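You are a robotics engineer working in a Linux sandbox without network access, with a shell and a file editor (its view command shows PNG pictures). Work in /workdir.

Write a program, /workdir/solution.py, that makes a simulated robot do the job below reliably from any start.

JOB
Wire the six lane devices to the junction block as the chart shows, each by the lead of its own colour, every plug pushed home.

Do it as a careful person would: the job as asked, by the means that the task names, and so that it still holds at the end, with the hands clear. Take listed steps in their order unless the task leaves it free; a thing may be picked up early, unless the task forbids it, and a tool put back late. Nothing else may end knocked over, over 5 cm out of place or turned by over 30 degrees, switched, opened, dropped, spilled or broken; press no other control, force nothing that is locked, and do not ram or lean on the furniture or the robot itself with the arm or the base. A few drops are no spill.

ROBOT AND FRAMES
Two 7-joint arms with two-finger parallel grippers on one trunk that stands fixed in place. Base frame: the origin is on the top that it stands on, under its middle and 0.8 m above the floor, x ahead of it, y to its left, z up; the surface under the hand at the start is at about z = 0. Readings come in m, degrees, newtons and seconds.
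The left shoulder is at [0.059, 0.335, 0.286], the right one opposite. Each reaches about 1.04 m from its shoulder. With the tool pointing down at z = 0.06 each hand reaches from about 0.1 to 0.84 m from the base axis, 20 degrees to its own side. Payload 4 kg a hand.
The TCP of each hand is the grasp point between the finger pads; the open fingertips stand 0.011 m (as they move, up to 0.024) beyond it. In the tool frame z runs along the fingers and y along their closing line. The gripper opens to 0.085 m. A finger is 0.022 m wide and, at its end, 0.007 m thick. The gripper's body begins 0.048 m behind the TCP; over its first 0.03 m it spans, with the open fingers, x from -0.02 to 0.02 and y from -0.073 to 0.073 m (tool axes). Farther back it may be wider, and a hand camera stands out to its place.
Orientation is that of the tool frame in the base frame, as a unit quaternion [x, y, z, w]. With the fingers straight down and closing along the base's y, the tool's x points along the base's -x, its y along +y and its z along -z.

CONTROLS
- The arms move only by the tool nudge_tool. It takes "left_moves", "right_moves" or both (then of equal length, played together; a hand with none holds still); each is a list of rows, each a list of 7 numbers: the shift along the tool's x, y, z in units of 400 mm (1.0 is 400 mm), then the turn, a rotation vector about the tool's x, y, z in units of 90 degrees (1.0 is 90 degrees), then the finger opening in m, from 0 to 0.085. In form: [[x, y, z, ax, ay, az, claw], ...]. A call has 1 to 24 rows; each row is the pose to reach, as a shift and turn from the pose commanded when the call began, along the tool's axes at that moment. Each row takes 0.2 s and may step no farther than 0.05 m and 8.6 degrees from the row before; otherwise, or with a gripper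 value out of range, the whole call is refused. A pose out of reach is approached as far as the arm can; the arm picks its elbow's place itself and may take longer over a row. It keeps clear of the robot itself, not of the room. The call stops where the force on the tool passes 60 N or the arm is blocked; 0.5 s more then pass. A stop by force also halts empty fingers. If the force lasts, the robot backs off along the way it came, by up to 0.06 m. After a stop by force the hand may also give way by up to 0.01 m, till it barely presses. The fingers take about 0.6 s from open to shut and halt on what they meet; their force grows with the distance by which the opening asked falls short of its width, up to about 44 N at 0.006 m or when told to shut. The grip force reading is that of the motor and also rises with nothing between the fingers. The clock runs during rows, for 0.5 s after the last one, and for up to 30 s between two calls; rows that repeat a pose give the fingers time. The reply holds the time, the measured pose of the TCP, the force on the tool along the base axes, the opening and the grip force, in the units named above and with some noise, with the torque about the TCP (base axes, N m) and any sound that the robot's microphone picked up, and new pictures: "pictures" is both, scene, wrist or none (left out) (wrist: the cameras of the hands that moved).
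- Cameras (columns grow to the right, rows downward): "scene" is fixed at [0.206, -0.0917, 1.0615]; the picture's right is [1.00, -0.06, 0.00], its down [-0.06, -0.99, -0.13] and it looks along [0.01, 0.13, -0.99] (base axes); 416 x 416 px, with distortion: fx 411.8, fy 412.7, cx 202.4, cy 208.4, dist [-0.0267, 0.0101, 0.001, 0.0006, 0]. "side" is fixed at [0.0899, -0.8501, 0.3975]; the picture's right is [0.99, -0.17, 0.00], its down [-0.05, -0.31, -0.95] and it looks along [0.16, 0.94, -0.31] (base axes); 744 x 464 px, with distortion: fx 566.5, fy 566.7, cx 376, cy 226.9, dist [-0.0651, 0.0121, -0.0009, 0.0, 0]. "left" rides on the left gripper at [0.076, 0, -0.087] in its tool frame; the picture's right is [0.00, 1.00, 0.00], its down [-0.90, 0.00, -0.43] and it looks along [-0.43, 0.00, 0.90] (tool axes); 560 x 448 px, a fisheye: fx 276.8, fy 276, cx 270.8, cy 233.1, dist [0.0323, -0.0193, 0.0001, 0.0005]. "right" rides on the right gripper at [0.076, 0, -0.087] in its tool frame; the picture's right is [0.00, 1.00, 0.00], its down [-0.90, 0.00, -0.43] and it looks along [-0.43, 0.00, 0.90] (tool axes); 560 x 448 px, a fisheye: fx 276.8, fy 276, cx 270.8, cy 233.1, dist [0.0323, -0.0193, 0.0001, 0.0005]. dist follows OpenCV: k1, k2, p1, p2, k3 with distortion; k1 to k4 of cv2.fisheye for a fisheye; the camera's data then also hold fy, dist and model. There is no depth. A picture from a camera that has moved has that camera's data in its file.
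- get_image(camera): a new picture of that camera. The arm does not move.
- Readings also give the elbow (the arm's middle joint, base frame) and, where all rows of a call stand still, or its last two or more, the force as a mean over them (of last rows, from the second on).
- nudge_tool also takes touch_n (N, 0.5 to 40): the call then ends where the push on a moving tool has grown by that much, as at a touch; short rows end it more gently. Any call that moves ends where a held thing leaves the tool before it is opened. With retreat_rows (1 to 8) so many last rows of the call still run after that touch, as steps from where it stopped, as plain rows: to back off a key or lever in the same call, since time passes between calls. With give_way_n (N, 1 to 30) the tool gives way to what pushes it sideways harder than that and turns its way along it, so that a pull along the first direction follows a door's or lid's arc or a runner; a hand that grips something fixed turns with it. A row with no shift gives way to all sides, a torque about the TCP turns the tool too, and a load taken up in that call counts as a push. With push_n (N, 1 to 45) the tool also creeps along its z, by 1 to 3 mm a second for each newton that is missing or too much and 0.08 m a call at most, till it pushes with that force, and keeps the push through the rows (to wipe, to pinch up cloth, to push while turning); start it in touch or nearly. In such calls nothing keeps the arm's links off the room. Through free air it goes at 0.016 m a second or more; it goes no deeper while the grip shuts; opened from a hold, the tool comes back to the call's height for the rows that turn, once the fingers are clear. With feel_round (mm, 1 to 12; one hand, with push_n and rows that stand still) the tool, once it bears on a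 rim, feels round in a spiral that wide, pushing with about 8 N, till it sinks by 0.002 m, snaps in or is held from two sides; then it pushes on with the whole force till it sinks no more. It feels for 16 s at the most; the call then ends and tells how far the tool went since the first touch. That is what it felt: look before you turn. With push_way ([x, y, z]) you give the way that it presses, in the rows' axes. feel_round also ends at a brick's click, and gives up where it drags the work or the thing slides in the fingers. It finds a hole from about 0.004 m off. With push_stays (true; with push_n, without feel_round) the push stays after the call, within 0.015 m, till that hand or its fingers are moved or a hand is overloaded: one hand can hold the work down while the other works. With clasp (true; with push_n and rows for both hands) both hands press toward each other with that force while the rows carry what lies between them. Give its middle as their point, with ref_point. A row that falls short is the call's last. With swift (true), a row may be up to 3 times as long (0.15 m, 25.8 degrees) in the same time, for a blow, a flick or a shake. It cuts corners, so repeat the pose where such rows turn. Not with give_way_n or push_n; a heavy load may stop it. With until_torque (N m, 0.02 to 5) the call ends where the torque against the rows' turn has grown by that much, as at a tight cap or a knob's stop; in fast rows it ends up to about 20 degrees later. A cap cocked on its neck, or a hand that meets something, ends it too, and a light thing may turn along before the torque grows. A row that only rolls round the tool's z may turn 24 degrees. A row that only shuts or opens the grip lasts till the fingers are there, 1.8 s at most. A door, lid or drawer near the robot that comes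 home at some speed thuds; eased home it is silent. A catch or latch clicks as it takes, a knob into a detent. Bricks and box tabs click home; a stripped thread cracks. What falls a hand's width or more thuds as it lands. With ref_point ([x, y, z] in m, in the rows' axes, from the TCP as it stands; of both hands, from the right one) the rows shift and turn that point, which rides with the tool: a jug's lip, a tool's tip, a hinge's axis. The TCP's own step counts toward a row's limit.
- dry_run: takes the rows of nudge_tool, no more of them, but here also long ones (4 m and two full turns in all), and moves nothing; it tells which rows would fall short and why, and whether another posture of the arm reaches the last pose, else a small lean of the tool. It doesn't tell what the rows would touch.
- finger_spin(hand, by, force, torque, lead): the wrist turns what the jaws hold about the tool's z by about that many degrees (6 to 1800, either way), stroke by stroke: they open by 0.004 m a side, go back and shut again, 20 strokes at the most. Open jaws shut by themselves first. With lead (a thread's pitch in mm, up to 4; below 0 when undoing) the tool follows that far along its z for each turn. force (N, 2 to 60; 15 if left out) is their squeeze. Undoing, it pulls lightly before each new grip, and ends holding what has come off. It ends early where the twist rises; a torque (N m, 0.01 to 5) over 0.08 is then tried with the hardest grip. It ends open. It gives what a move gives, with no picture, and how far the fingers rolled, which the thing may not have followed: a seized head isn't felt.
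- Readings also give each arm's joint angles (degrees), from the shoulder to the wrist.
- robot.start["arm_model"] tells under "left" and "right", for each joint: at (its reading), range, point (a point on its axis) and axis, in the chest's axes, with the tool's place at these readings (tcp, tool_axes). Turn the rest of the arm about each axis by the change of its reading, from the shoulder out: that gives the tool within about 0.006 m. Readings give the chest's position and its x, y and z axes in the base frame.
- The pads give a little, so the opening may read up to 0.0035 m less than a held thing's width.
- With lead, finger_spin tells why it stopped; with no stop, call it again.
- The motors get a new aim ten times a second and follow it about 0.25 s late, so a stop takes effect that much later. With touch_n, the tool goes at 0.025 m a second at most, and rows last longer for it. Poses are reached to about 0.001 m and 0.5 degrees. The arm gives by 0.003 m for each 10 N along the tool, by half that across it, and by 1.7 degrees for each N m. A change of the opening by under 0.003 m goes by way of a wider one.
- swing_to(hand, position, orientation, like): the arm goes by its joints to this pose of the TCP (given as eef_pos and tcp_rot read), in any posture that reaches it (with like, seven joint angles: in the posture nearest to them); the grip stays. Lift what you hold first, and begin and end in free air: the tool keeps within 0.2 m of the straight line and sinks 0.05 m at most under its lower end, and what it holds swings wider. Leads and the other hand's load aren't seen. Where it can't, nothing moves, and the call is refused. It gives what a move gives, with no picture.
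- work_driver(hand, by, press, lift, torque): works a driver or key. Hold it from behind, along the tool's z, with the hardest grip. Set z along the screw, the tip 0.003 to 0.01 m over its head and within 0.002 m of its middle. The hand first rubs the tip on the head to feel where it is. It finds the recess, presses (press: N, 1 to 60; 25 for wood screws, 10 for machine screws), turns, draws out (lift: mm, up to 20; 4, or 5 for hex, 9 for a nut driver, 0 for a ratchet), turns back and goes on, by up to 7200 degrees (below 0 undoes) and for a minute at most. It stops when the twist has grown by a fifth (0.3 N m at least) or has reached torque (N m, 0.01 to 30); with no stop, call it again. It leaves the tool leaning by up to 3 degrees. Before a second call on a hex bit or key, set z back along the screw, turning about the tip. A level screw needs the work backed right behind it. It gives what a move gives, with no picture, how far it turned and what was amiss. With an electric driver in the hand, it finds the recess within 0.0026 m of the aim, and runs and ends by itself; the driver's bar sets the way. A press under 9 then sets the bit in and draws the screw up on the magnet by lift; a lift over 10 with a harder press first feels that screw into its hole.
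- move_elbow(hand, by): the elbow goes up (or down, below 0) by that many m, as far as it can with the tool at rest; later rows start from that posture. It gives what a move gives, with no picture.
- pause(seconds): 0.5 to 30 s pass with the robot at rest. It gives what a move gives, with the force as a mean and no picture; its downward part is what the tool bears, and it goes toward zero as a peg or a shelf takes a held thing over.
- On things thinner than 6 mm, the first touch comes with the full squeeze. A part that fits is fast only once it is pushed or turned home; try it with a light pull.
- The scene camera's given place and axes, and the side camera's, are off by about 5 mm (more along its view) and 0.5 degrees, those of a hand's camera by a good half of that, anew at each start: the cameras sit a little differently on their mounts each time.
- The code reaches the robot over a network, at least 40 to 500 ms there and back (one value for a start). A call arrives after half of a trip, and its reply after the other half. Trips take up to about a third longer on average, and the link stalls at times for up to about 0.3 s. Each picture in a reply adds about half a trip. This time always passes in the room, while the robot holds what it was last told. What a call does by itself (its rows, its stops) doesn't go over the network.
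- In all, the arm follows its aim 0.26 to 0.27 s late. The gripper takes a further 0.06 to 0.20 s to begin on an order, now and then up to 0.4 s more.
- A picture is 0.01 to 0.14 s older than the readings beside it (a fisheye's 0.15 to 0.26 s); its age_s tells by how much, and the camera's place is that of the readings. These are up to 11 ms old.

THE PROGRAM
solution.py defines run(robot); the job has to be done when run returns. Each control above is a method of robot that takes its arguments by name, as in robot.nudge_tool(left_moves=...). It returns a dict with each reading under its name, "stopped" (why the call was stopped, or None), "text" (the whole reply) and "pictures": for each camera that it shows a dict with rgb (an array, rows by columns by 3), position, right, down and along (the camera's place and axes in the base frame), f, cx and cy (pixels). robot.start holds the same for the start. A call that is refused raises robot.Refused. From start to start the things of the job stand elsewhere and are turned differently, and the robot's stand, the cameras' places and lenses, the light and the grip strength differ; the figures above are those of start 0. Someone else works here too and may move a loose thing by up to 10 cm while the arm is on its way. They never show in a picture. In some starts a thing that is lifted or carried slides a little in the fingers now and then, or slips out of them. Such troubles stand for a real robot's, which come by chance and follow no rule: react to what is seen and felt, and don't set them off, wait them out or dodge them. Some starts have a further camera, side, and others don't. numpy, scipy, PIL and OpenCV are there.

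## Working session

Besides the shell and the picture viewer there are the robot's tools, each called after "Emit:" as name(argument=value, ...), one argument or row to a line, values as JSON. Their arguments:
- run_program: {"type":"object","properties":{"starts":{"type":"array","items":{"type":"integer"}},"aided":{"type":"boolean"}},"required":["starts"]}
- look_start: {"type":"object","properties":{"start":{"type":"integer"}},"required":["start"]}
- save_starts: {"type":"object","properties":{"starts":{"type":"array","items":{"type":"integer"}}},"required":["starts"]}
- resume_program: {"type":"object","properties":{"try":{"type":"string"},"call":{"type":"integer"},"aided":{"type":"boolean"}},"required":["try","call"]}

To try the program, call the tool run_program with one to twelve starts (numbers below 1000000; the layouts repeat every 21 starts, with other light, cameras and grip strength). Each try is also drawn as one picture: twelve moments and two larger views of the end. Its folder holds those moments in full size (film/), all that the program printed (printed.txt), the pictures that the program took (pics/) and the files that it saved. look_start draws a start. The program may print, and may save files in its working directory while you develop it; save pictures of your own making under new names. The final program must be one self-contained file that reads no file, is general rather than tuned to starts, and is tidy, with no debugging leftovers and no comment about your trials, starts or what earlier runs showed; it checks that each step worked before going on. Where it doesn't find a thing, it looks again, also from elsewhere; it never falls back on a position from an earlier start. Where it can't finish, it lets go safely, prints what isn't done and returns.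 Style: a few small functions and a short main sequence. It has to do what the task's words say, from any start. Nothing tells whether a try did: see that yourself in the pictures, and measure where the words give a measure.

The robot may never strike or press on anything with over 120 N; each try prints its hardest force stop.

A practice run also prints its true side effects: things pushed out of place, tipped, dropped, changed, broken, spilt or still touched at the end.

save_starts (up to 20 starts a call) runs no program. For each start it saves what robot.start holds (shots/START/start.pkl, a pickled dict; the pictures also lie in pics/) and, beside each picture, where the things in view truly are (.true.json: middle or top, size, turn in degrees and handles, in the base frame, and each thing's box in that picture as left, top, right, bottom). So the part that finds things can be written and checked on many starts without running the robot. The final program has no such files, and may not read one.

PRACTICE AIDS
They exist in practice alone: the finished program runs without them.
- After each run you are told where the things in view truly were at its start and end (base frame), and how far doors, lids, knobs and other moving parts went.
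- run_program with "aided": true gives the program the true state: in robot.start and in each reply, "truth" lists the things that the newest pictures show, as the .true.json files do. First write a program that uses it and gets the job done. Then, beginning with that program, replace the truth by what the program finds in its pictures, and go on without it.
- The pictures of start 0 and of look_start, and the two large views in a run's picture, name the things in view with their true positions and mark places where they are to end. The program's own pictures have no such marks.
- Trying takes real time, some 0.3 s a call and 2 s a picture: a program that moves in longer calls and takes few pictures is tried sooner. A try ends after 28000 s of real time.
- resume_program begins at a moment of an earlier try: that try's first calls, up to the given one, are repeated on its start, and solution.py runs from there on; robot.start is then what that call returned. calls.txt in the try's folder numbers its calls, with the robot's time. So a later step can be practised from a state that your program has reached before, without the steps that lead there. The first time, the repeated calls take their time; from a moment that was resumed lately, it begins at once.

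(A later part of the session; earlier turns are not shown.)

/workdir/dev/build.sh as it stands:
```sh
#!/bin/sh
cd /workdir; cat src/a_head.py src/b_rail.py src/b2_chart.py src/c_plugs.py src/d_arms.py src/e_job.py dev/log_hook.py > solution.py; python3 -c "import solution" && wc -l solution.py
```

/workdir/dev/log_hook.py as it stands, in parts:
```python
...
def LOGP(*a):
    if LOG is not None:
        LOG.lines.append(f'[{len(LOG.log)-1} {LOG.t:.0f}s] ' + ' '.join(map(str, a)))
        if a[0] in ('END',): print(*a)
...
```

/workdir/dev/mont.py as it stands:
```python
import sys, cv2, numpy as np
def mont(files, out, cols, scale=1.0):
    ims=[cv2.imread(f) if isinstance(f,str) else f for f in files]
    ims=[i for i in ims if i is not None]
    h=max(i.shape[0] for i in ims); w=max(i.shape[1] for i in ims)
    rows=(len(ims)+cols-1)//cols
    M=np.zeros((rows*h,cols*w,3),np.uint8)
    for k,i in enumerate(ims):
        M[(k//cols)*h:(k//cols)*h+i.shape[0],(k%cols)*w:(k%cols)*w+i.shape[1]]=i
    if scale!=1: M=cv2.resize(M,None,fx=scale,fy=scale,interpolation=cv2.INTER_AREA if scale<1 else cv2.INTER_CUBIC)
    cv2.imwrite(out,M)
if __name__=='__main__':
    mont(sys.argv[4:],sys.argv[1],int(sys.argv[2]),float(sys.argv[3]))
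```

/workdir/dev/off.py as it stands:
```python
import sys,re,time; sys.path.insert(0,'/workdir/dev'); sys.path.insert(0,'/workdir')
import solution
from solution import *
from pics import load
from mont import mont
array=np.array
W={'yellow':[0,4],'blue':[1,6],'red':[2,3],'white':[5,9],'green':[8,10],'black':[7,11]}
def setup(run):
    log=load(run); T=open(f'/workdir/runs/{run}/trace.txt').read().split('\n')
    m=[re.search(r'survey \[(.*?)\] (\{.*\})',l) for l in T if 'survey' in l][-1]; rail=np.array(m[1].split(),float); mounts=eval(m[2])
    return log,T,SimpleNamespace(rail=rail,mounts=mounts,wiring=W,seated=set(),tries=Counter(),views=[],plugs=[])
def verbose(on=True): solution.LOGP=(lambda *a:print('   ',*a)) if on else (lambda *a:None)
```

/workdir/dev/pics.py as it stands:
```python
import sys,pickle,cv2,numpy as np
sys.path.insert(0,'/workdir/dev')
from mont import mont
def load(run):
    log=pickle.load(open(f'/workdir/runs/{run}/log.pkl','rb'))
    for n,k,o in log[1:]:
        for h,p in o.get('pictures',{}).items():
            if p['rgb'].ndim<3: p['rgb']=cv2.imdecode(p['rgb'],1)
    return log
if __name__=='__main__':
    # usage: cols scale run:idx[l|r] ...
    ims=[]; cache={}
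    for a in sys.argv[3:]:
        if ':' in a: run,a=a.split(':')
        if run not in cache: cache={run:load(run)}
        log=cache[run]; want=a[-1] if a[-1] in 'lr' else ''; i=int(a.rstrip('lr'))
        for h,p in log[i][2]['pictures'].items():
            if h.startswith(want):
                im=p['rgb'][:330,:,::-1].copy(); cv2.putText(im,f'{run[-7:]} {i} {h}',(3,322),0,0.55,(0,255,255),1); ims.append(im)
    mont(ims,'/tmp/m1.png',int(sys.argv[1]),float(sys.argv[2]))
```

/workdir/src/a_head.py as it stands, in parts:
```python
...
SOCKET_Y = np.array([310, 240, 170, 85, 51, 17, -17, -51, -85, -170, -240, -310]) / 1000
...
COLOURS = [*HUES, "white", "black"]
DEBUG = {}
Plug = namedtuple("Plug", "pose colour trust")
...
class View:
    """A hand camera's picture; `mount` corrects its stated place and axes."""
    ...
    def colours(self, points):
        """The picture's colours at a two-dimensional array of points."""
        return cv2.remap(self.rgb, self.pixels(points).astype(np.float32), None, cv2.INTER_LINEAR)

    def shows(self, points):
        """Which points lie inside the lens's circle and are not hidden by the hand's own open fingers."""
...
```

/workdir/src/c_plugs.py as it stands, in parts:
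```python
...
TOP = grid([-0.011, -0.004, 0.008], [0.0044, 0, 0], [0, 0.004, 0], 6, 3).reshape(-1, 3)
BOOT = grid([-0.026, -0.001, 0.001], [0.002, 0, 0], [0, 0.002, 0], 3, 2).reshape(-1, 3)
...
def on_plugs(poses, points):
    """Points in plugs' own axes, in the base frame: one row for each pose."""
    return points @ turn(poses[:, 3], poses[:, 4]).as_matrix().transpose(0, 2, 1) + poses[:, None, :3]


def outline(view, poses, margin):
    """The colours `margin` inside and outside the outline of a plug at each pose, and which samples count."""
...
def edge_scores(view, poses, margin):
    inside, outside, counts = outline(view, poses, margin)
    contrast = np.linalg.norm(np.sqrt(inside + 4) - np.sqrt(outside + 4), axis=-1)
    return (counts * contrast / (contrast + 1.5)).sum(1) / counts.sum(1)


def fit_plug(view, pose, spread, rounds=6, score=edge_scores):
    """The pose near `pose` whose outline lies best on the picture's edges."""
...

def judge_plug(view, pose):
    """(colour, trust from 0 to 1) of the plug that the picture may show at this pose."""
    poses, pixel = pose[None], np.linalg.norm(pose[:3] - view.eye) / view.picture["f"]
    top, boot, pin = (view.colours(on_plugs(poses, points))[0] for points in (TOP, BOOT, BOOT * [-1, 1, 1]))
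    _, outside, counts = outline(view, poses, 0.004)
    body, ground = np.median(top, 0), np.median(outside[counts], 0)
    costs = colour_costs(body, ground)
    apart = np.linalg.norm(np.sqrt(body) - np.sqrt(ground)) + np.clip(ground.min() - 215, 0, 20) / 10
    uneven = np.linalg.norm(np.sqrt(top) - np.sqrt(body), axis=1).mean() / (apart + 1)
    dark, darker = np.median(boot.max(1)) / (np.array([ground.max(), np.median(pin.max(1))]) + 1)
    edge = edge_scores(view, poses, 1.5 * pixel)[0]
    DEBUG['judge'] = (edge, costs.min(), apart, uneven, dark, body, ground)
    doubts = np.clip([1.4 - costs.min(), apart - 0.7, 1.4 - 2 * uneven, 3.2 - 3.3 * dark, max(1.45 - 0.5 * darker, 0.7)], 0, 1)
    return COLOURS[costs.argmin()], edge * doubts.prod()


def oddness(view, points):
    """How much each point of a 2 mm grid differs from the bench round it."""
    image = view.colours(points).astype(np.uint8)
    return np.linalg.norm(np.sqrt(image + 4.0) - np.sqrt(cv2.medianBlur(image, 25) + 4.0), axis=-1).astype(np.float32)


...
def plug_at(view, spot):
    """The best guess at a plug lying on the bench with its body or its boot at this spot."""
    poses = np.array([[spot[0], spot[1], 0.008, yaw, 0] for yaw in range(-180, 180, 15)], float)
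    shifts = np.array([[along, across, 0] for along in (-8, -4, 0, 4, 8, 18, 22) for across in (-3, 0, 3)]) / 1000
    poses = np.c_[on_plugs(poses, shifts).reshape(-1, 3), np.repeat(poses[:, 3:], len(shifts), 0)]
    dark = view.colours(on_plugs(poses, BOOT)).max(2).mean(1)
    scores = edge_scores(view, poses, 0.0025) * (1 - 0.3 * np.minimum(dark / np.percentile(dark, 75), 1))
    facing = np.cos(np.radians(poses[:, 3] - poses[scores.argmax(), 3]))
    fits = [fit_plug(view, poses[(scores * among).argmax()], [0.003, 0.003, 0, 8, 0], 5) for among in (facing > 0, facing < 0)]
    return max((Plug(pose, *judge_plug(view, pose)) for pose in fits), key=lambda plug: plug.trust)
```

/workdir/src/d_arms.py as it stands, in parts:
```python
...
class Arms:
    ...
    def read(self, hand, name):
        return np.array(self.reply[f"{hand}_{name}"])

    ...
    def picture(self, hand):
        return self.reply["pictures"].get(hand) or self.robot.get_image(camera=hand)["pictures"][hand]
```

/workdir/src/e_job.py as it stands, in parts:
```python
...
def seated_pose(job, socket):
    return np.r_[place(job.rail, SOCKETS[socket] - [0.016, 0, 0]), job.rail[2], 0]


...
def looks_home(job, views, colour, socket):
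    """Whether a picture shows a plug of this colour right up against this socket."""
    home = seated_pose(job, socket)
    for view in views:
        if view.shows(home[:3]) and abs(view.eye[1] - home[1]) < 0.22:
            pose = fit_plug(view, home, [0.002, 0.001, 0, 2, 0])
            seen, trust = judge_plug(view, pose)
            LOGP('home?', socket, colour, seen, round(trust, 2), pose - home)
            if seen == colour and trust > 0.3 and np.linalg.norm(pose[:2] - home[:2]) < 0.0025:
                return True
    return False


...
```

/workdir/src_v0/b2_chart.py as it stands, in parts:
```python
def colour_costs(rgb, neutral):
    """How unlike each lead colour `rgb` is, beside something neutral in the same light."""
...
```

```bash
cd /workdir && ls runs/008_start25 runs/008_start21 && grep -v -e costs -e 'pull True' -e 'lean=0' -e hover runs/008_start25/trace.txt | cut -c1-260 | head -80; nproc; free -g
```

```text
runs/008_start21:
calls.txt
film
film.png
log.pkl
pics
printed.txt
solution.py
trace.txt

runs/008_start25:
calls.txt
film
film.png
log.pkl
pics
printed.txt
solution.py
trace.txt
[7 22s] survey [ 0.5    -0.0403  0.0067] {'left': array([ 0.0007, -0.001 ,  0.006 , -0.0022, -0.0009, -0.0029]), 'right': array([-0.    ,  0.0014, -0.0019, -0.0042, -0.0024, -0.0005])} 27
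[11 35s] {'yellow': [0, 4], 'blue': [1, 6], 'red': [2, 3], 'white': [5, 9], 'green': [8, 10], 'black': [7, 11]}
[12 39s] plugs yel(350,198,19)80 whi(409,-182,-12)78 red(449,78,-17)78 red(426,1,-18)77 yel(375,122,17)77 gre(430,-141,-1)75 gre(432,-62,-1)73 blu(381,339,-1)72 blu(382,259,0)72 bla(434,-365,-20)68 bla(408,-440,-19)67 whi(444,-112,-4)62
[12 39s] >>> green 10
[15 48s] entry -0.04 [ 2.6  4.7  8.2 12.6 16.3 17.5 15.8 13.2 11.1 10.2  9.3]
[19 55s] pick True [-0.0007  0.0012  0.0005] 0.016 None
[24 64s] push [-0.0177 -0.2396  0.0532] [-1.2 -0.1  0.6] snap stopped in row 5 (right hand): it sank and bears again, or is held from two sides; the commanded pose is now the measured one [0.0072, 0.0003, 0.0005]
[30 72s] STOP stopped in row 4 (left hand): the arm was blocked (upper arm on something outside); the commanded pose is now the measured one
[30 72s] plugs yel(376,129,12)78 yel(351,205,16)78 red(429,-7,-16)74 blu(383,267,-0)73 whi(412,-185,-7)72 red(450,86,-21)72 blu(381,348,2)72 bla(437,-365,-19)67 bla(412,-439,-19)63
[31 78s] STOP stopped in row 2 (left hand): the arm was blocked (upper arm on something outside); the commanded pose is now the measured one
[31 78s] plugs yel(383,127,11)78 yel(357,204,17)78 red(430,-3,-16)75 blu(384,348,2)73 blu(383,267,-0)73 whi(413,-181,-8)73 red(459,84,-21)72 bla(437,-360,-20)68 bla(412,-434,-19)64
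[32 84s] STOP stopped in row 3 (left hand): the arm was blocked; the commanded pose is now the measured one
[32 84s] plugs yel(383,127,11)78 yel(357,204,17)78 red(426,5,-16)77 whi(409,-180,-7)76 blu(384,348,2)73 blu(383,267,-0)73 red(459,84,-21)72 gre(434,-65,27)72 bla(434,-363,-19)69 bla(409,-437,-18)66 whi(509,36,52)31
[32 84s] >>> green 8
[35 91s] entry 0.004 [15.7 11.7  7.9  4.9  3.3  3.6  2.5  2.4  3.8  4.2  5.8]
[40 98s] pick True [-0.0002 -0.0015  0.0007] 0.0159 None
[44 106s] push [-0.017  -0.085   0.0538] [-1.3  0.1  0.5] snap stopped in row 5 (right hand): it sank and bears again, or is held from two sides; the commanded pose is now the measured one [0.0075, 0.0, 0.0009]
[50 114s] STOP stopped in row 4 (left hand): the arm was blocked (upper arm on something outside); the commanded pose is now the measured one
[50 114s] plugs yel(350,209,17)78 yel(376,132,12)78 red(427,4,-16)76 red(450,80,-16)74 blu(382,271,1)74 whi(452,-107,-4)71 blu(378,352,1)71 whi(410,-176,-9)66 bla(433,-356,-19)65 bla(408,-421,3)34
[51 119s] STOP stopped in row 3 (left hand): the arm was blocked (upper arm on something outside); the commanded pose is now the measured one
[51 119s] plugs yel(350,209,17)78 yel(376,132,12)78 red(431,-8,-17)76 red(455,67,-17)74 blu(382,271,1)74 whi(452,-107,-4)71 blu(381,339,2)71 whi(412,-188,-9)69 bla(433,-356,-19)65 bla(435,-375,-20)65
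[51 119s] >>> white 9
[54 126s] entry 0.028 [12.8 15.6 15.9 16.4 17.4 15.1 11.1  5.5  0.8  0.2  2.1]
[59 134s] pick True [-0.0001  0.      0.0008] 0.016 None
[63 142s] push [-0.0164 -0.1697  0.0539] [-1.7 -0.6  0.9] snap stopped in row 5 (right hand): it sank and bears again, or is held from two sides; the commanded pose is now the measured one [0.0077, 0.0001, 0.0013]
[69 150s] STOP stopped in row 5 (left hand): the arm was blocked (upper arm on something outside); the commanded pose is now the measured one
[69 150s] plugs yel(350,208,17)78 yel(376,132,12)78 red(428,-1,-17)76 blu(381,271,-0)74 red(450,72,-24)72 blu(379,352,2)71 bla(408,-435,-20)67 bla(434,-361,-18)66 whi(453,-112,-4)65
[69 150s] >>> white 5
[72 156s] entry -0.028 [11.6 10.2 11.4 16.1 21.  22.1 20.  16.7 15.3 18.9 19. ]
[75 161s] STOP stopped in row 1 (right hand): the force on the tool changed by as much as was asked; the commanded pose now lies on the row's line, as far along as the tool got
[75 161s] pick False [-0.0114  0.0007 -0.0017] 0.0241 stopped in row 1 (right hand): the force on the tool changed by as much as was asked; the commanded pose now lies on the row's line, as far along as the tool got
[77 164s] MISS
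[78 166s] STOP stopped in row 5 (left hand): the arm was blocked (upper arm on something outside); the commanded pose is now the measured one
[78 166s] plugs yel(376,131,12)77 yel(351,207,16)77 whi(453,-109,-3)77 red(427,3,-16)76 blu(382,270,0)74 red(450,88,-21)70 blu(380,350,2)70 bla(433,-361,-19)67
[79 172s] STOP stopped in row 3 (left hand): the arm was blocked (forearm on something outside); the commanded pose is now the measured one
[79 172s] plugs yel(382,128,12)78 yel(356,205,17)78 whi(453,-109,-3)77 red(427,3,-16)76 blu(387,269,4)75 red(450,82,-21)74 blu(380,350,2)70 bla(407,-424,-22)68 bla(433,-361,-19)67
[79 172s] >>> red 3
[81 180s] STOP stopped in row 2 (left hand): the arm was blocked (upper arm on something outside); the commanded pose is now the measured one
[81 180s] MISS
[82 182s] STOP stopped in row 2 (left hand): the arm was blocked (upper arm on something outside); the commanded pose is now the measured one
[82 182s] plugs yel(375,122,13)78 yel(351,197,17)77 red(426,2,-17)76 whi(453,-110,-2)75 blu(383,259,-0)74 red(449,77,-21)73 blu(381,340,1)71 bla(407,-439,-19)68 bla(433,-364,-20)65
[82 182s] >>> red 2
[85 190s] entry 0.0 [ 7.8  6.6  6.6  7.   6.1  5.6  3.9  1.9  4.2  8.2 11.5]
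[88 195s] pick True [-0.0001 -0.0002  0.0003] 0.0161 None
[92 203s] push [-0.017   0.17    0.0534] [-2.2 -0.6  0.1] snap stopped in row 5 (left hand): it sank and bears again, or is held from two sides; the commanded pose is now the measured one [0.0073, -0.0003, 0.0011]
[98 212s] plugs yel(351,198,18)79 red(427,1,-16)77 yel(392,140,8)77 whi(453,-112,-7)72 blu(381,340,1)71 blu(383,260,0)71 bla(434,-365,-19)69 bla(408,-440,-18)67
[98 212s] >>> yellow 4
[101 221s] entry -0.038 [ 6.6  7.1  8.3  7.3  8.4  9.4  9.8 10.3 10.4 10.5 11. ]
[107 231s] pick True [-0.0006 -0.0003  0.001 ] 0.0159 None
[109 234s] HEARD pop
[112 241s] push [-0.0175  0.0508  0.0541] [-0.7  0.5  0.2] snap stopped in row 5 (left hand): it sank and bears again, or is held from two sides; the commanded pose is now the measured one [0.0074, -0.0002, 0.0011]
[118 249s] plugs yel(354,198,48)80 whi(455,-111,-2)79 red(476,53,32)76 blu(381,339,-0)72 blu(383,260,1)72 bla(433,-365,-20)68 bla(408,-440,-19)67
[118 249s] >>> red 3
[121 258s] entry 0.0 [ 7.9  6.9  8.5  8.9  9.5 12.5 14.  14.6 16.  16.4 16.7]
[124 263s] STOP stopped in row 2 (left hand): the force on the tool changed by as much as was asked; the commanded pose now lies on the row's line, as far along as the tool got
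[124 263s] pick False [ 0.0012 -0.0014  0.012 ] 0.024 stopped in row 2 (left hand): the force on the tool changed by as much as was asked; the commanded pose now lies on the row's line, as far along as the tool got
[126 265s] MISS
[127 268s] plugs yel(354,198,48)80 whi(455,-111,-1)77 red(476,53,34)76 blu(381,339,1)73 blu(383,260,1)72 bla(434,-365,-19)68 bla(408,-440,-18)66
[127 268s] >>> yellow 0
[130 276s] entry -0.04 [ 0.3  1.   4.9  8.5 10.9 10.3  6.5  3.4  1.1  2.3  8.2]
[134 283s] pick True [0.0008 0.0015 0.0007] 0.0159 None
[138 292s] push [-0.0163  0.3101  0.0536] [-1.  -0.3  0.4] snap stopped in row 5 (left hand): it sank and bears again, or is held from two sides; the commanded pose is now the measured one [0.0067, 0.0003, 0.0008]
[144 301s] plugs whi(454,-112,-3)79 red(475,54,29)76 blu(382,260,2)74 blu(381,339,1)72 bla(434,-365,-19)68 bla(408,-440,-19)67
[144 301s] >>> blue 6
[147 309s] entry -0.02 [0.9 0.7 0.8 1.  2.4 4.2 7.6 9.3 8.  5.7 4.4]
[152 316s] pick True [ 0.0005  0.0017 -0.0002] 0.016 None
[157 326s] push [-0.0168 -0.0173  0.0527] [-1.9  0.9  0. ] snap stopped in row 5 (left hand): it sank and bears again, or is held from two sides; the commanded pose is now the measured one [0.0072, -0.0003, 0.0006]
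[163 335s] plugs whi(455,-111,-2)78 red(475,54,29)76 blu(374,280,71)70 bla(434,-365,-19)68 bla(407,-440,-18)66
[163 335s] >>> blue 1
[166 346s] entry 0.018000000000000002 [3.4 1.3 0.8 0.8 1.1 1.1 0.6 0.1 0.  0.1 1.2]
[171 353s] pick True [ 0.0001 -0.0003  0.0014] 0.0162 None
[175 363s] push [-0.0181  0.2396  0.0547] [-1.3 -0.2  0.1] snap stopped in row 5 (left hand): it sank and bears again, or is held from two sides; the commanded pose is now the measured one [0.0075, -0.0004, 0.0011]
[181 371s] plugs red(475,54,28)75 whi(455,-112,-2)74 bla(434,-365,-19)68 bla(408,-440,-18)68
[181 371s] >>> black 7
[183 381s] STOP stopped in row 8 (left hand): the arm was blocked (upper arm on something outside); the commanded pose is now the measured one
[183 381s] MISS
[184 384s] plugs red(475,54,28)76 whi(455,-112,-2)74 bla(434,-365,-19)68 bla(408,-440,-18)67
[184 384s] >>> black 11
[186 392s] STOP stopped in row 8 (left hand): the arm was blocked (upper arm on something outside); the commanded pose is now the measured one
[186 392s] MISS
2
               total        used        free      shared  buff/cache   available
Mem:               3           0           3           0           0           3
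Swap:              0           0           0
```

View /workdir/start0/pics/000_scene.png

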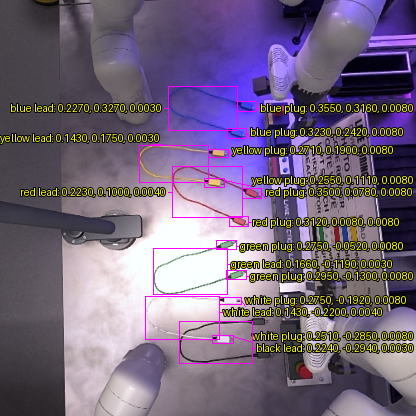

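```bash
cd /workdir && cat > /tmp/h1.py <<'E'
import sys; sys.path.insert(0,'/workdir/dev')
from off import *
for run in ['008_start25','008_start21']:
    log,T,job=setup(run)
    pushes=[(int(re.match(r'\[(\d+)',l)[1]),np.array(re.search(r'push \[(.*?)\]',l)[1].split(),float)) for l in T if ' push ' in l]
    ov=sorted({int(re.match(r'\[(\d+)',l)[1]) for l in T if ' plugs ' in l})
    print(run,[(i,int(abs(SOCKET_Y-p[1]).argmin())) for i,p in pushes],[l[:30] for l in T if 'pop' in l])
    for i in ov[2::4]+ov[-1:]:
        seated={int(abs(SOCKET_Y-p[1]).argmin()) for j,p in pushes if j<i}
        for h,p in log[i][2]['pictures'].items():
            v=View(p,job.mounts[h]); out=[]
            for c,ss in W.items():
                for s in ss:
                    home=seated_pose(job,s)
                    if v.shows(home[:3]) and abs(v.eye[1]-home[1])<0.22:
                        pose=fit_plug(v,home,[0.002,0.001,0,2,0]); seen,t=judge_plug(v,pose); e,cost,apart,un,dark,body,gr=DEBUG['judge']
                        out.append(f"{'S' if s in seated else '-'}{s}{c[:3]}/{seen[:3]} e{e:.2f} u{un:.1f} {1000*(pose[0]-home[0]):.1f},{1000*(pose[1]-home[1]):.1f}")
            print(i,h[0],' | '.join(out))
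E
python3 /tmp/h1.py
```

```text
008_start25 [(24, 10), (44, 8), (63, 9), (92, 2), (112, 4), (138, 0), (157, 6), (175, 1), (198, 3)] ['[109 234s] HEARD pop']
31 r -6blu/whi e0.26 u0.5 1.4,-1.6 | -9whi/whi e0.21 u0.7 0.5,1.9 | -8gre/blu e0.40 u0.7 -0.4,-2.0 | S10gre/gre e0.59 u0.3 2.6,3.0 | -7bla/bla e0.30 u0.4 1.2,-0.3 | -11bla/whi e0.32 u0.8 -7.9,-0.3
31 l -0yel/bla e0.30 u0.5 -7.2,-0.5
69 r -6blu/bla e0.24 u0.5 -1.0,-1.1 | -5whi/bla e0.30 u0.5 2.1,3.5 | S9whi/whi e0.74 u0.1 0.4,0.2 | S8gre/gre e0.63 u0.2 -0.0,-0.9 | S10gre/gre e0.56 u0.2 -0.2,1.5 | -7bla/bla e0.29 u0.7 2.7,4.0 | -11bla/whi e0.21 u0.5 -0.4,-0.8
69 l -0yel/whi e0.35 u0.7 1.5,0.3 | -1blu/whi e0.37 u1.1 7.3,0.5
98 r -6blu/blu e0.23 u0.6 -0.9,-1.2 | -5whi/blu e0.27 u0.6 -1.3,-1.9 | S9whi/whi e0.74 u0.1 0.9,-0.6 | S8gre/gre e0.65 u0.1 -1.8,-0.2 | S10gre/gre e0.60 u0.2 0.4,-0.5 | -7bla/whi e0.29 u0.8 2.5,4.3 | -11bla/bla e0.23 u0.4 -4.4,0.2
98 l -0yel/blu e0.27 u1.2 -5.8,-2.5 | -4yel/whi e0.21 u0.5 -1.5,-0.5 | -1blu/bla e0.33 u0.7 9.2,1.3 | -6blu/whi e0.22 u0.4 -1.1,0.6 | S2red/red e0.72 u0.2 1.2,-0.3 | -3red/whi e0.21 u0.3 -0.9,-2.0 | -5whi/whi e0.25 u0.4 -1.5,-0.7
163 r S6blu/blu e0.66 u0.1 0.2,0.7 | -5whi/red e0.44 u0.7 -1.7,-2.2 | S9whi/whi e0.75 u0.1 0.6,-0.2 | S8gre/gre e0.65 u0.2 -1.7,-0.3 | S10gre/gre e0.59 u0.2 -0.4,-0.6 | -7bla/blu e0.29 u1.2 -1.2,0.0 | -11bla/whi e0.31 u0.7 -8.8,-2.7
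163 l S0yel/yel e0.72 u0.2 -0.9,0.4 | S4yel/yel e0.73 u0.1 -0.8,-0.7 | -1blu/blu e0.25 u0.7 -4.6,-0.3 | S6blu/blu e0.69 u0.1 -0.3,-1.1 | S2red/bla e0.25 u0.5 2.8,-1.2 | -3red/whi e0.41 u0.6 -0.3,-2.7 | -5whi/bla e0.45 u0.6 -2.2,-1.1
204 r S6blu/blu e0.67 u0.1 0.2,1.0 | -5whi/red e0.49 u0.8 -1.1,-0.5 | S9whi/whi e0.73 u0.1 0.7,-0.4 | S8gre/gre e0.65 u0.1 -1.4,-0.0 | S10gre/gre e0.58 u0.1 0.2,-0.4 | -7bla/blu e0.28 u0.7 -5.2,1.5 | -11bla/bla e0.23 u0.6 -2.6,-0.3
204 l S0yel/yel e0.72 u0.2 -0.6,0.1 | S4yel/yel e0.74 u0.1 -1.5,-0.4 | S1blu/blu e0.71 u0.1 -0.3,0.1 | S6blu/blu e0.70 u0.1 -0.3,-1.0 | S2red/bla e0.25 u0.6 -2.1,2.4 | S3red/red e0.72 u0.1 -0.5,-1.1 | -5whi/whi e0.48 u1.1 0.9,-3.1
207 r S6blu/blu e0.66 u0.1 0.1,1.3 | -5whi/red e0.48 u0.8 -0.5,-0.3 | S9whi/whi e0.75 u0.1 0.8,0.4 | S8gre/gre e0.65 u0.2 -1.5,0.1 | S10gre/gre e0.59 u0.2 0.2,-0.1 | -7bla/whi e0.28 u1.0 -0.3,3.7 | -11bla/bla e0.24 u0.5 -1.1,-1.0
207 l S0yel/yel e0.73 u0.2 0.1,0.5 | S4yel/yel e0.74 u0.1 -1.3,-0.3 | S1blu/blu e0.71 u0.1 -0.3,0.4 | S6blu/blu e0.70 u0.1 0.4,-1.1 | S2red/bla e0.26 u0.6 -0.7,4.5 | S3red/red e0.72 u0.1 0.3,-1.1 | -5whi/whi e0.45 u0.8 -0.0,-2.7
008_start21 [(28, 0), (46, 2), (63, 3), (80, 6), (98, 8), (119, 1), (136, 4), (166, 10), (183, 7), (238, 9), (256, 5)] ['[181 414s] HEARD pop']
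16 r -8gre/bla e0.32 u0.5 3.3,4.6 | -10gre/bla e0.44 u0.2 -5.4,2.0 | -11bla/whi e0.23 u0.6 -0.9,-1.0
16 l -0yel/bla e0.33 u0.7 0.8,4.0 | -1blu/bla e0.29 u0.5 -6.6,1.2 | -3red/whi e0.28 u0.3 -1.5,-3.0
86 r S6blu/blu e0.65 u0.1 0.4,0.5 | -5whi/blu e0.29 u0.6 1.7,3.7 | -9whi/bla e0.25 u0.5 -1.6,-1.5 | -8gre/whi e0.22 u0.7 -0.0,3.2 | -10gre/bla e0.19 u0.5 -1.6,-1.6 | -7bla/blu e0.29 u1.1 -0.5,2.0 | -11bla/whi e0.26 u0.6 -7.7,-0.6
86 l S0yel/yel e0.74 u0.1 -0.9,1.1 | -4yel/whi e0.21 u0.5 -0.7,-1.9 | -1blu/blu e0.32 u0.8 6.7,1.8 | S6blu/blu e0.71 u0.1 -0.0,-0.5 | S2red/red e0.74 u0.1 -0.4,0.5 | S3red/red e0.72 u0.1 -0.0,-0.0 | -5whi/bla e0.38 u0.5 -1.1,-2.5
142 r S6blu/blu e0.66 u0.1 0.1,0.8 | -5whi/bla e0.36 u0.5 1.5,4.3 | -9whi/whi e0.26 u0.6 -1.2,0.8 | S8gre/gre e0.65 u0.2 0.1,0.5 | -10gre/bla e0.22 u0.5 -0.8,1.4 | -7bla/blu e0.28 u1.4 -0.3,2.3 | -11bla/whi e0.28 u0.6 -7.5,-1.8
142 l S0yel/yel e0.76 u0.1 -1.2,-0.5 | S4yel/yel e0.76 u0.1 -0.1,-1.3 | S1blu/blu e0.72 u0.1 -0.1,-0.0 | S6blu/blu e0.70 u0.1 -0.5,-0.5 | S2red/red e0.75 u0.1 -0.4,-0.8 | S3red/red e0.73 u0.1 0.2,-0.2 | -5whi/bla e0.36 u0.5 -0.6,-3.3
198 r S6blu/blu e0.66 u0.1 -0.2,2.1 | -5whi/bla e0.36 u0.5 1.4,4.3 | -9whi/whi e0.38 u0.4 -7.1,2.3 | S8gre/whi e0.52 u0.5 -1.5,-3.4 | S10gre/bla e0.19 u0.5 -0.7,-2.4 | S7bla/blu e0.34 u0.7 -0.7,-3.6 | -11bla/whi e0.28 u0.7 -7.5,-0.9
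198 l S0yel/yel e0.75 u0.1 -1.2,-0.4 | S4yel/yel e0.76 u0.1 -0.4,-0.9 | S1blu/blu e0.72 u0.1 -0.0,0.3 | S6blu/blu e0.73 u0.1 -1.8,2.1 | S2red/red e0.75 u0.1 -0.4,-0.3 | S3red/red e0.73 u0.1 -0.4,0.2 | -5whi/bla e0.38 u0.4 0.3,-2.5
244 r S6blu/blu e0.66 u0.1 -0.0,1.5 | -5whi/bla e0.36 u0.5 1.7,4.3 | S9whi/whi e0.71 u0.1 1.0,-0.5 | S8gre/whi e0.23 u0.7 -0.4,2.8 | S10gre/bla e0.25 u0.5 2.1,-2.6 | S7bla/blu e0.30 u1.1 -0.9,0.8 | -11bla/whi e0.42 u1.0 -7.6,-0.3
244 l S0yel/yel e0.75 u0.1 -1.4,-0.2 | S4yel/yel e0.74 u0.1 -0.3,-0.8 | S1blu/blu e0.71 u0.2 -0.2,0.3 | S6blu/blu e0.70 u0.1 -1.7,2.1 | S2red/red e0.74 u0.1 -0.7,-0.0 | S3red/red e0.72 u0.1 -0.2,0.4 | -5whi/bla e0.38 u0.5 -1.1,-2.0
262 r S6blu/blu e0.68 u0.1 0.1,1.7 | S5whi/whi e0.74 u0.0 0.4,1.0 | S9whi/whi e0.75 u0.1 0.1,-0.1 | S8gre/whi e0.29 u0.5 2.8,4.5 | S10gre/bla e0.23 u0.5 -1.5,-2.7 | S7bla/blu e0.31 u1.3 -0.4,0.8 | -11bla/bla e0.38 u0.4 -1.6,-2.0
262 l S0yel/yel e0.75 u0.1 -1.6,-0.3 | S4yel/yel e0.75 u0.1 -0.7,-0.9 | S1blu/blu e0.71 u0.1 -0.1,0.2 | S6blu/blu e0.70 u0.1 -2.0,1.5 | S2red/red e0.74 u0.1 -0.4,-0.2 | S3red/red e0.73 u0.1 -0.1,0.3 | S5whi/whi e0.76 u0.0 -0.5,-1.3
```

```bash
cd /workdir && python3 - <<'E'
import re
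p='src/c_plugs.py'; s=open(p).read()
a=s.index('def judge_plug'); b=s.index('def oddness')
s=s[:a]+'''def judge_body(view, pose):
    """(colour, trust from 0 to 1, colour of the ground) of the plug's body that the picture may show at this pose."""
    poses, pixel = pose[None], np.linalg.norm(pose[:3] - view.eye) / view.picture["f"]
    top = view.colours(on_plugs(poses, TOP))[0]
    _, outside, counts = outline(view, poses, 0.004)
    body, ground = np.median(top, 0), np.median(outside[counts], 0)
    costs = colour_costs(body, ground)
    apart = np.linalg.norm(np.sqrt(body) - np.sqrt(ground)) + np.clip(ground.min() - 215, 0, 20) / 10
    uneven = np.linalg.norm(np.sqrt(top) - np.sqrt(body), axis=1).mean() / (apart + 1)
    edge = edge_scores(view, poses, 1.5 * pixel)[0]
    DEBUG['judge'] = (edge, costs.min(), apart, uneven, 0, body, ground)
    return COLOURS[costs.argmin()], edge * np.clip([1.4 - costs.min(), apart - 0.7, 1.4 - 2 * uneven], 0, 1).prod(), ground


def judge_plug(view, pose):
    """The plug that may lie at this pose; it is trusted less without a dark boot behind its body."""
    colour, trust, ground = judge_body(view, pose)
    boot, pin = (np.median(view.colours(on_plugs(pose[None], points))[0].max(1)) for points in (BOOT, BOOT * [-1, 1, 1]))
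    return Plug(pose, colour, trust * np.clip(3.2 - 3.3 * boot / (ground.max() + 1), 0, 1) * np.clip(1.45 - 0.5 * boot / (pin + 1), 0.7, 1))


'''+s[b:]
s=s.replace("max((Plug(pose, *judge_plug(view, pose)) for pose in fits), key","max((judge_plug(view, pose) for pose in fits), key")
open(p,'w').write(s)
p='src/e_job.py'; s=open(p).read()
s=s.replace("""            seen, trust = judge_plug(view, pose)
            LOGP('home?', socket, colour, seen, round(trust, 2), pose - home)
            if seen == colour and trust > 0.3 and np.linalg.norm(pose[:2] - home[:2]) < 0.0025:""","""            seen, trust, _ = judge_body(view, pose)
            LOGP('home?', socket, colour, seen, round(trust, 2), (pose - home)[[0, 1, 3]], DEBUG['judge'][:4])
            if seen == colour and trust > 0.4 and np.linalg.norm(pose[:2] - home[:2]) < 0.003:""")
open(p,'w').write(s)
E
sh dev/build.sh; sed -i 's/seen,t=judge_plug(v,pose)/seen,t,_=judge_body(v,pose)/; s/e{e:.2f} u{un:.1f}/t{t:.2f}/' /tmp/h1.py; python3 /tmp/h1.py | grep -e '^20[47]' -e '^262' -e '^198'
```

```text
839 solution.py
204 r S6blu/blu t0.67 0.2,1.0 | -5whi/red t0.00 -1.1,-0.5 | S9whi/whi t0.73 0.7,-0.4 | S8gre/gre t0.65 -1.4,-0.0 | S10gre/gre t0.58 0.2,-0.4 | -7bla/blu t0.00 -5.2,1.5 | -11bla/bla t0.04 -2.6,-0.3
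204 l S0yel/yel t0.72 -0.6,0.1 | S4yel/yel t0.74 -1.5,-0.4 | S1blu/blu t0.71 -0.3,0.1 | S6blu/blu t0.70 -0.3,-1.0 | S2red/bla t0.04 -2.1,2.4 | S3red/red t0.72 -0.5,-1.1 | -5whi/whi t0.00 0.9,-3.1
207 r S6blu/blu t0.66 0.1,1.3 | -5whi/red t0.00 -0.5,-0.3 | S9whi/whi t0.75 0.8,0.4 | S8gre/gre t0.65 -1.5,0.1 | S10gre/gre t0.59 0.2,-0.1 | -7bla/whi t0.00 -0.3,3.7 | -11bla/bla t0.11 -1.1,-1.0
207 l S0yel/yel t0.73 0.1,0.5 | S4yel/yel t0.74 -1.3,-0.3 | S1blu/blu t0.71 -0.3,0.4 | S6blu/blu t0.70 0.4,-1.1 | S2red/bla t0.06 -0.7,4.5 | S3red/red t0.72 0.3,-1.1 | -5whi/whi t0.00 -0.0,-2.7
198 r S6blu/blu t0.66 -0.2,2.1 | -5whi/bla t0.13 1.4,4.3 | -9whi/whi t0.22 -7.1,2.3 | S8gre/whi t0.09 -1.5,-3.4 | S10gre/bla t0.07 -0.7,-2.4 | S7bla/blu t0.01 -0.7,-3.6 | -11bla/whi t0.00 -7.5,-0.9
198 l S0yel/yel t0.75 -1.2,-0.4 | S4yel/yel t0.76 -0.4,-0.9 | S1blu/blu t0.72 -0.0,0.3 | S6blu/blu t0.73 -1.8,2.1 | S2red/red t0.75 -0.4,-0.3 | S3red/red t0.73 -0.4,0.2 | -5whi/bla t0.20 0.3,-2.5
262 r S6blu/blu t0.68 0.1,1.7 | S5whi/whi t0.74 0.4,1.0 | S9whi/whi t0.75 0.1,-0.1 | S8gre/whi t0.09 2.8,4.5 | S10gre/bla t0.08 -1.5,-2.7 | S7bla/blu t0.00 -0.4,0.8 | -11bla/bla t0.20 -1.6,-2.0
262 l S0yel/yel t0.75 -1.6,-0.3 | S4yel/yel t0.75 -0.7,-0.9 | S1blu/blu t0.71 -0.1,0.2 | S6blu/blu t0.70 -2.0,1.5 | S2red/red t0.74 -0.4,-0.2 | S3red/red t0.73 -0.1,0.3 | S5whi/whi t0.76 -0.5,-1.3
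```

Emit:
run_program(
  starts=[46,42],
)

```text
start 46: the program ran to its end; ended at 518 s after 236 calls; force stops 0; side effects: none; picture: runs/010_start46/film.png
truly, at the start (base frame, m): yellow lead middle [0.246, 0.123, 0.004]; yellow plug middle [0.35, 0.198, 0.008], turned -72.0 degrees; yellow plug middle [0.374, 0.122, 0.008], turned -74.0 degrees; blue lead middle [0.259, 0.298, 0.003]; blue plug middle [0.38, 0.34, 0.008], turned -89.0 degrees; blue plug middle [0.382, 0.26, 0.008], turned -89.0 degrees; red lead middle [0.32, 0.076, 0.003]; red plug middle [0.448, 0.079, 0.008], turned -107.0 degrees; red plug middle [0.425, 0.002, 0.008], turned -107.0 degrees; white lead middle [0.305, -0.124, 0.003]; white plug middle [0.442, -0.112, 0.008], turned -96.0 degrees; white plug middle [0.407, -0.181, 0.008], turned -98.0 degrees; green lead middle [0.307, -0.098, 0.004]; green plug middle [0.43, -0.062, 0.008], turned -91.0 degrees; green plug middle [0.429, -0.141, 0.008], turned -92.0 degrees; black lead middle [0.304, -0.362, 0.003]
truly, at the end (base frame, m): yellow lead middle [0.378, 0.139, 0.018]; yellow plug middle [0.483, 0.27, 0.031], turned -90.0 degrees; yellow plug middle [0.482, 0.011, 0.031], turned -92.0 degrees; blue lead middle [0.412, 0.067, 0.026]; blue plug middle [0.482, 0.199, 0.03], turned -88.0 degrees; blue plug middle [0.482, -0.057, 0.031], turned -91.0 degrees; red lead middle [0.362, 0.087, 0.013]; red plug middle [0.482, 0.13, 0.031], turned -89.0 degrees; red plug middle [0.482, 0.045, 0.031], turned -90.0 degrees; white lead middle [0.368, -0.116, 0.014]; white plug middle [0.482, -0.023, 0.03], turned -90.0 degrees; white plug middle [0.482, -0.21, 0.03], turned -90.0 degrees; green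 lead middle [0.365, -0.204, 0.014]; green plug middle [0.482, -0.125, 0.031], turned -90.0 degrees; green plug middle [0.482, -0.28, 0.03], turned -90.0 degrees; black lead middle [0.378, -0.22, 0.02]
END 12 15
real time 557 cpu 112

start 42: the program ran to its end; ended at 456 s after 227 calls; force stops 0; side effects: none; picture: runs/010_start42/film.png
truly, at the start (base frame, m): yellow lead middle [0.143, 0.175, 0.003]; yellow plug middle [0.271, 0.19, 0.008], turned -101.0 degrees; yellow plug middle [0.255, 0.112, 0.008], turned -101.0 degrees; blue lead middle [0.227, 0.327, 0.003]; blue plug middle [0.355, 0.316, 0.008], turned -113.0 degrees; blue plug middle [0.323, 0.242, 0.008], turned -113.0 degrees; red lead middle [0.223, 0.1, 0.004]; red plug middle [0.35, 0.078, 0.008], turned -118.0 degrees; red plug middle [0.312, 0.008, 0.008], turned -118.0 degrees; white lead middle [0.143, -0.22, 0.004]; white plug middle [0.276, -0.192, 0.008], turned -97.0 degrees; white plug middle [0.251, -0.285, 0.008], turned -96.0 degrees; green lead middle [0.166, -0.119, 0.003]; green plug middle [0.275, -0.052, 0.008], turned -76.0 degrees; green plug middle [0.295, -0.13, 0.008], turned -75.0 degrees; black lead middle [0.224, -0.294, 0.003]
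truly, at the end (base frame, m): yellow lead middle [0.279, 0.14, 0.017]; yellow plug middle [0.382, 0.27, 0.031], turned -90.0 degrees; yellow plug middle [0.382, 0.011, 0.031], turned -90.0 degrees; blue lead middle [0.276, 0.069, 0.018]; blue plug middle [0.382, 0.199, 0.03], turned -87.0 degrees; blue plug middle [0.382, -0.056, 0.03], turned -93.0 degrees; red lead middle [0.262, 0.089, 0.014]; red plug middle [0.382, 0.13, 0.031], turned -90.0 degrees; red plug middle [0.382, 0.045, 0.031], turned -91.0 degrees; white lead middle [0.278, -0.146, 0.014]; white plug middle [0.382, -0.023, 0.03], turned -91.0 degrees; white plug middle [0.382, -0.21, 0.031], turned -90.0 degrees; green lead middle [0.266, -0.189, 0.016]; green plug middle [0.382, -0.126, 0.03], turned -87.0 degrees; green plug middle [0.382, -0.28, 0.031], turned -91.0 degrees; black lead middle [0.278, -0.22, 0.018]
END 12 13
real time 518 cpu 92
```

```bash
cd /workdir && cat > dev/tr.sh <<'E'
#!/bin/sh
# compact trace
for r in "$@"; do echo "== $r"; grep -v -e ' costs ' -e 'pull True' -e 'lean=0, flip=0' -e ' hover \[(' -e ' push \[' -e ' survey ' -e "{'yellow" /workdir/runs/$r/trace.txt | sed 's/stopped in row [0-9]* //; s/; the commanded pose.*//' | cut -c1-230; done
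E
chmod +x dev/tr.sh; dev/tr.sh 010_start46; cp -r src src_v2
```

```text
== 010_start46
[1 2s] rail 11.0 [ 0.5   -0.038  0.   ]
[10 36s] plugs red(426,2,-16)80 gre(429,-141,-1)79 yel(351,199,19)79 red(449,78,-18)79 whi(408,-181,-13)78 yel(375,122,19)77 gre(431,-61,-2)74 bla(433,-365,-20)73 bla(406,-440,-19)72 blu(381,340,-1)70 blu(382,260,0)69 whi(443,-112
[10 36s] >>> red 2
[13 45s] entry [0. 0.] 0.024 met 0.0 straight 0.0 top 0.0
[16 52s] pick [0.0002 0.0008 0.0008] 0.0161
[25 68s] plugs red(426,2,-17)80 gre(429,-141,-2)79 yel(351,198,19)79 whi(409,-182,-14)79 yel(384,142,6)76 bla(432,-364,-20)74 bla(406,-439,-19)73 gre(431,-61,-2)71 blu(383,260,1)70 blu(381,339,-1)69 whi(443,-112,-6)59
[25 68s] >>> red 3
[28 77s] entry [0. 0.] 0.024 met 0.0 straight 0.0 top 0.0
[31 83s] pick [-0.0012  0.0003  0.0008] 0.0161
[40 99s] plugs gre(429,-141,-2)79 yel(350,199,19)79 whi(408,-181,-14)78 yel(383,143,6)75 gre(431,-61,-2)73 bla(433,-364,-20)73 bla(406,-440,-19)72 blu(383,260,-1)70 blu(381,340,-0)69 whi(444,-112,-5)65
[40 99s] >>> white 9
[43 107s] entry [0. 0.] 0.024 met 0.0 straight 0.0 top 0.0
[46 113s] pick [-0.0002 -0.0004  0.    ] 0.016
[55 128s] plugs gre(429,-141,-2)79 yel(351,199,18)79 yel(382,144,12)75 gre(431,-62,-2)74 bla(433,-365,-20)73 bla(406,-440,-19)72 blu(383,260,0)69 blu(381,340,-1)69 whi(443,-112,-7)66
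[55 128s] >>> white 5
[58 136s] entry [0. 0.] 0.024 met 4.0 straight 4.0 top 0.0
[60 141s] STOP (right hand): the force on the tool changed by as much as was asked
[62 144s] MISS
[63 146s] plugs gre(429,-141,-1)79 yel(350,199,19)79 yel(382,142,3)76 gre(431,-61,-2)74 bla(432,-365,-19)73 bla(406,-439,-18)72 blu(381,340,0)70 blu(382,260,1)70 whi(444,-112,-7)65
[63 146s] >>> white 5
[66 154s] entry [0. 0.] 0.024 met 7.0 straight 7.0 top 0.0
[68 159s] STOP (right hand): the force on the tool changed by as much as was asked
[70 162s] MISS
[71 164s] plugs gre(429,-141,-1)79 yel(351,199,18)79 yel(382,144,12)75 bla(433,-365,-21)72 bla(406,-439,-19)71 gre(431,-61,-0)70 blu(381,340,-0)69 blu(383,260,-1)69 whi(444,-112,-7)60
[71 164s] >>> yellow 4
[74 172s] entry [0.043 0.   ] 0.0 met 0.0 straight 123.0 top 0.0
[81 184s] pick [0.0001 0.0004 0.0006] 0.0158
[90 201s] plugs gre(429,-141,-1)79 yel(354,198,48)79 gre(431,-62,-2)73 bla(433,-365,-21)72 bla(406,-440,-19)71 blu(381,340,0)69 blu(382,260,0)69 whi(444,-112,-6)63
[90 201s] >>> blue 1
[93 209s] entry [0. 0.] 0.024 met 0.0 straight 0.0 top 0.0
[96 215s] pick [-0.0011  0.0001 -0.0002] 0.0161
[105 231s] plugs yel(353,198,47)80 gre(430,-141,-1)79 gre(431,-62,-3)74 bla(432,-364,-20)73 blu(395,254,45)70 whi(443,-112,-7)64 bla(406,-430,3)37
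[106 239s] plugs yel(353,198,47)80 gre(430,-141,-1)79 whi(444,-114,-19)78 bla(433,-365,-19)76 bla(406,-440,-19)76 gre(431,-62,-3)75 blu(395,254,46)75
[106 239s] >>> yellow 0
[109 247s] entry [0.043 0.028] 0.0 met 0.0 straight 69.0 top 0.0
[117 262s] MISS
[118 265s] plugs yel(377,173,38)79 gre(429,-141,-1)78 blu(434,240,44)73 gre(431,-61,-2)73 bla(433,-365,-19)72 bla(406,-439,-19)71 whi(443,-112,-8)63
[118 265s] >>> white 5
[121 273s] entry [-0.025  0.   ] 0.024 met 0.0 straight 6.0 top 0.0
[126 282s] pick [0.0002 0.0006 0.    ] 0.0162
[135 298s] plugs gre(430,-144,-1)80 yel(377,173,38)79 blu(434,239,48)77 gre(430,-61,-3)76 bla(432,-364,-20)73 bla(406,-439,-19)72
[135 298s] >>> green 10
[138 305s] entry [0. 0.] 0.024 met 0.0 straight 0.0 top 0.0
[141 312s] pick [-0.0003  0.0003  0.0009] 0.016
[150 328s] plugs yel(377,173,38)79 blu(433,239,53)77 bla(432,-365,-19)72 bla(406,-440,-19)71 gre(432,-63,25)71
[150 328s] >>> green 8
[153 336s] entry [0. 0.] 0.024 met 0.0 straight 0.0 top 0.0
[156 342s] pick [0.0004 0.     0.0002] 0.0159
[165 358s] plugs yel(377,173,38)79 blu(432,243,62)76 bla(433,-365,-19)73 bla(406,-439,-18)72
[165 358s] >>> black 7
[168 369s] entry [0. 0.] 0.024 met 0.0 straight 0.0 top 0.0
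[171 376s] pick [0.0003 0.0004 0.0001] 0.0159
[180 394s] plugs blu(434,240,48)79 yel(377,174,39)79 bla(403,-408,-67)74
[180 394s] >>> black 11
[183 403s] entry [0. 0.] 0.024 met 0.0 straight 0.0 top 0.0
[186 409s] pick [0.0007 0.0004 0.0017] 0.0158
[195 427s] plugs yel(377,173,38)79 blu(434,240,49)78
[195 427s] >>> blue 6
[198 436s] entry [0. 0.] 0.024 met 0.0 straight 0.0 top 0.0
[202 443s] pick [-0.0001 -0.0002  0.    ] 0.0159
[211 462s] plugs yel(376,170,44)77
[211 462s] >>> yellow 0
[214 473s] entry [0. 0.] 0.024 met 0.0 straight 0.0 top 0.0
[217 479s] pick [-0.0005  0.0003  0.0006] 0.0158
[226 496s] home? 0 yellow yellow 0.7 [-0.0003  0.001  -1.4531] (np.float64(0.6996870040893555), np.float64(0.05871481505445968), np.float32(6.958366), np.float32(0.18685493))
[226 496s] home? 4 yellow yellow 0.72 [-0.0007  0.     -1.4808] (np.float64(0.7217888832092285), np.float64(0.15515175143180837), np.float32(9.016494), np.float32(0.08189205))
[226 496s] home? 1 blue blue 0.7 [-0.0003 -0.0005  2.1616] (np.float64(0.6977964128766742), np.float64(0.14715577489711307), np.float32(6.084625), np.float32(0.17228083))
[226 496s] home? 6 blue blue 0.68 [ 0.0002 -0.0014 -0.8451] (np.float64(0.6799289158412388), np.float64(0.03708818510808367), np.float32(5.8975096), np.float32(0.10338054))
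[226 496s] home? 2 red red 0.73 [-0.0003 -0.0001  1.0126] (np.float64(0.7291198143592248), np.float64(0.02425290543368343), np.float32(5.8140206), np.float32(0.19464053))
[226 496s] home? 3 red red 0.7 [-0.0003 -0.0005 -0.383 ] (np.float64(0.7041219983782087), np.float64(0.06089166228733519), np.float32(5.931058), np.float32(0.11370572))
[226 496s] home? 5 white white 0.75 [-0.0003 -0.0004 -2.3963] (np.float64(0.7466413634163993), np.float64(0.0), np.float32(10.903146), np.float32(0.016418442))
[226 496s] home? 9 white white 0.82 [0.0006 0.0001 0.5555] (np.float64(0.8223985525277945), np.float64(0.0), np.float32(9.680648), np.float32(0.08390729))
[226 496s] home? 8 green green 0.6 [-0.0002  0.0005 -0.8341] (np.float64(0.6948802811758858), np.float64(0.536845692583364), np.float32(4.9131455), np.float32(0.12311394))
[226 496s] home? 10 green green 0.63 [0.     0.0001 0.3891] (np.float64(0.6297663961138044), np.float64(0.3302667309363848), np.float32(3.8081357), np.float32(0.1733194))
[226 496s] home? 7 black blue 0.25 [ 0.0005  0.0012 -0.6149] (np.float64(0.7062114988054548), np.float64(0.5935416675393195), np.float32(1.2713084), np.float32(0.32102144))
[235 516s] FELT 7 True
[235 516s] home? 11 black black 0.67 [ 0.0004 -0.0007  1.7497] (np.float64(0.671663624899728), np.float64(0.030968341419824116), np.float32(4.4307275), np.float32(0.121680744))
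[236 518s] END 12 15
```

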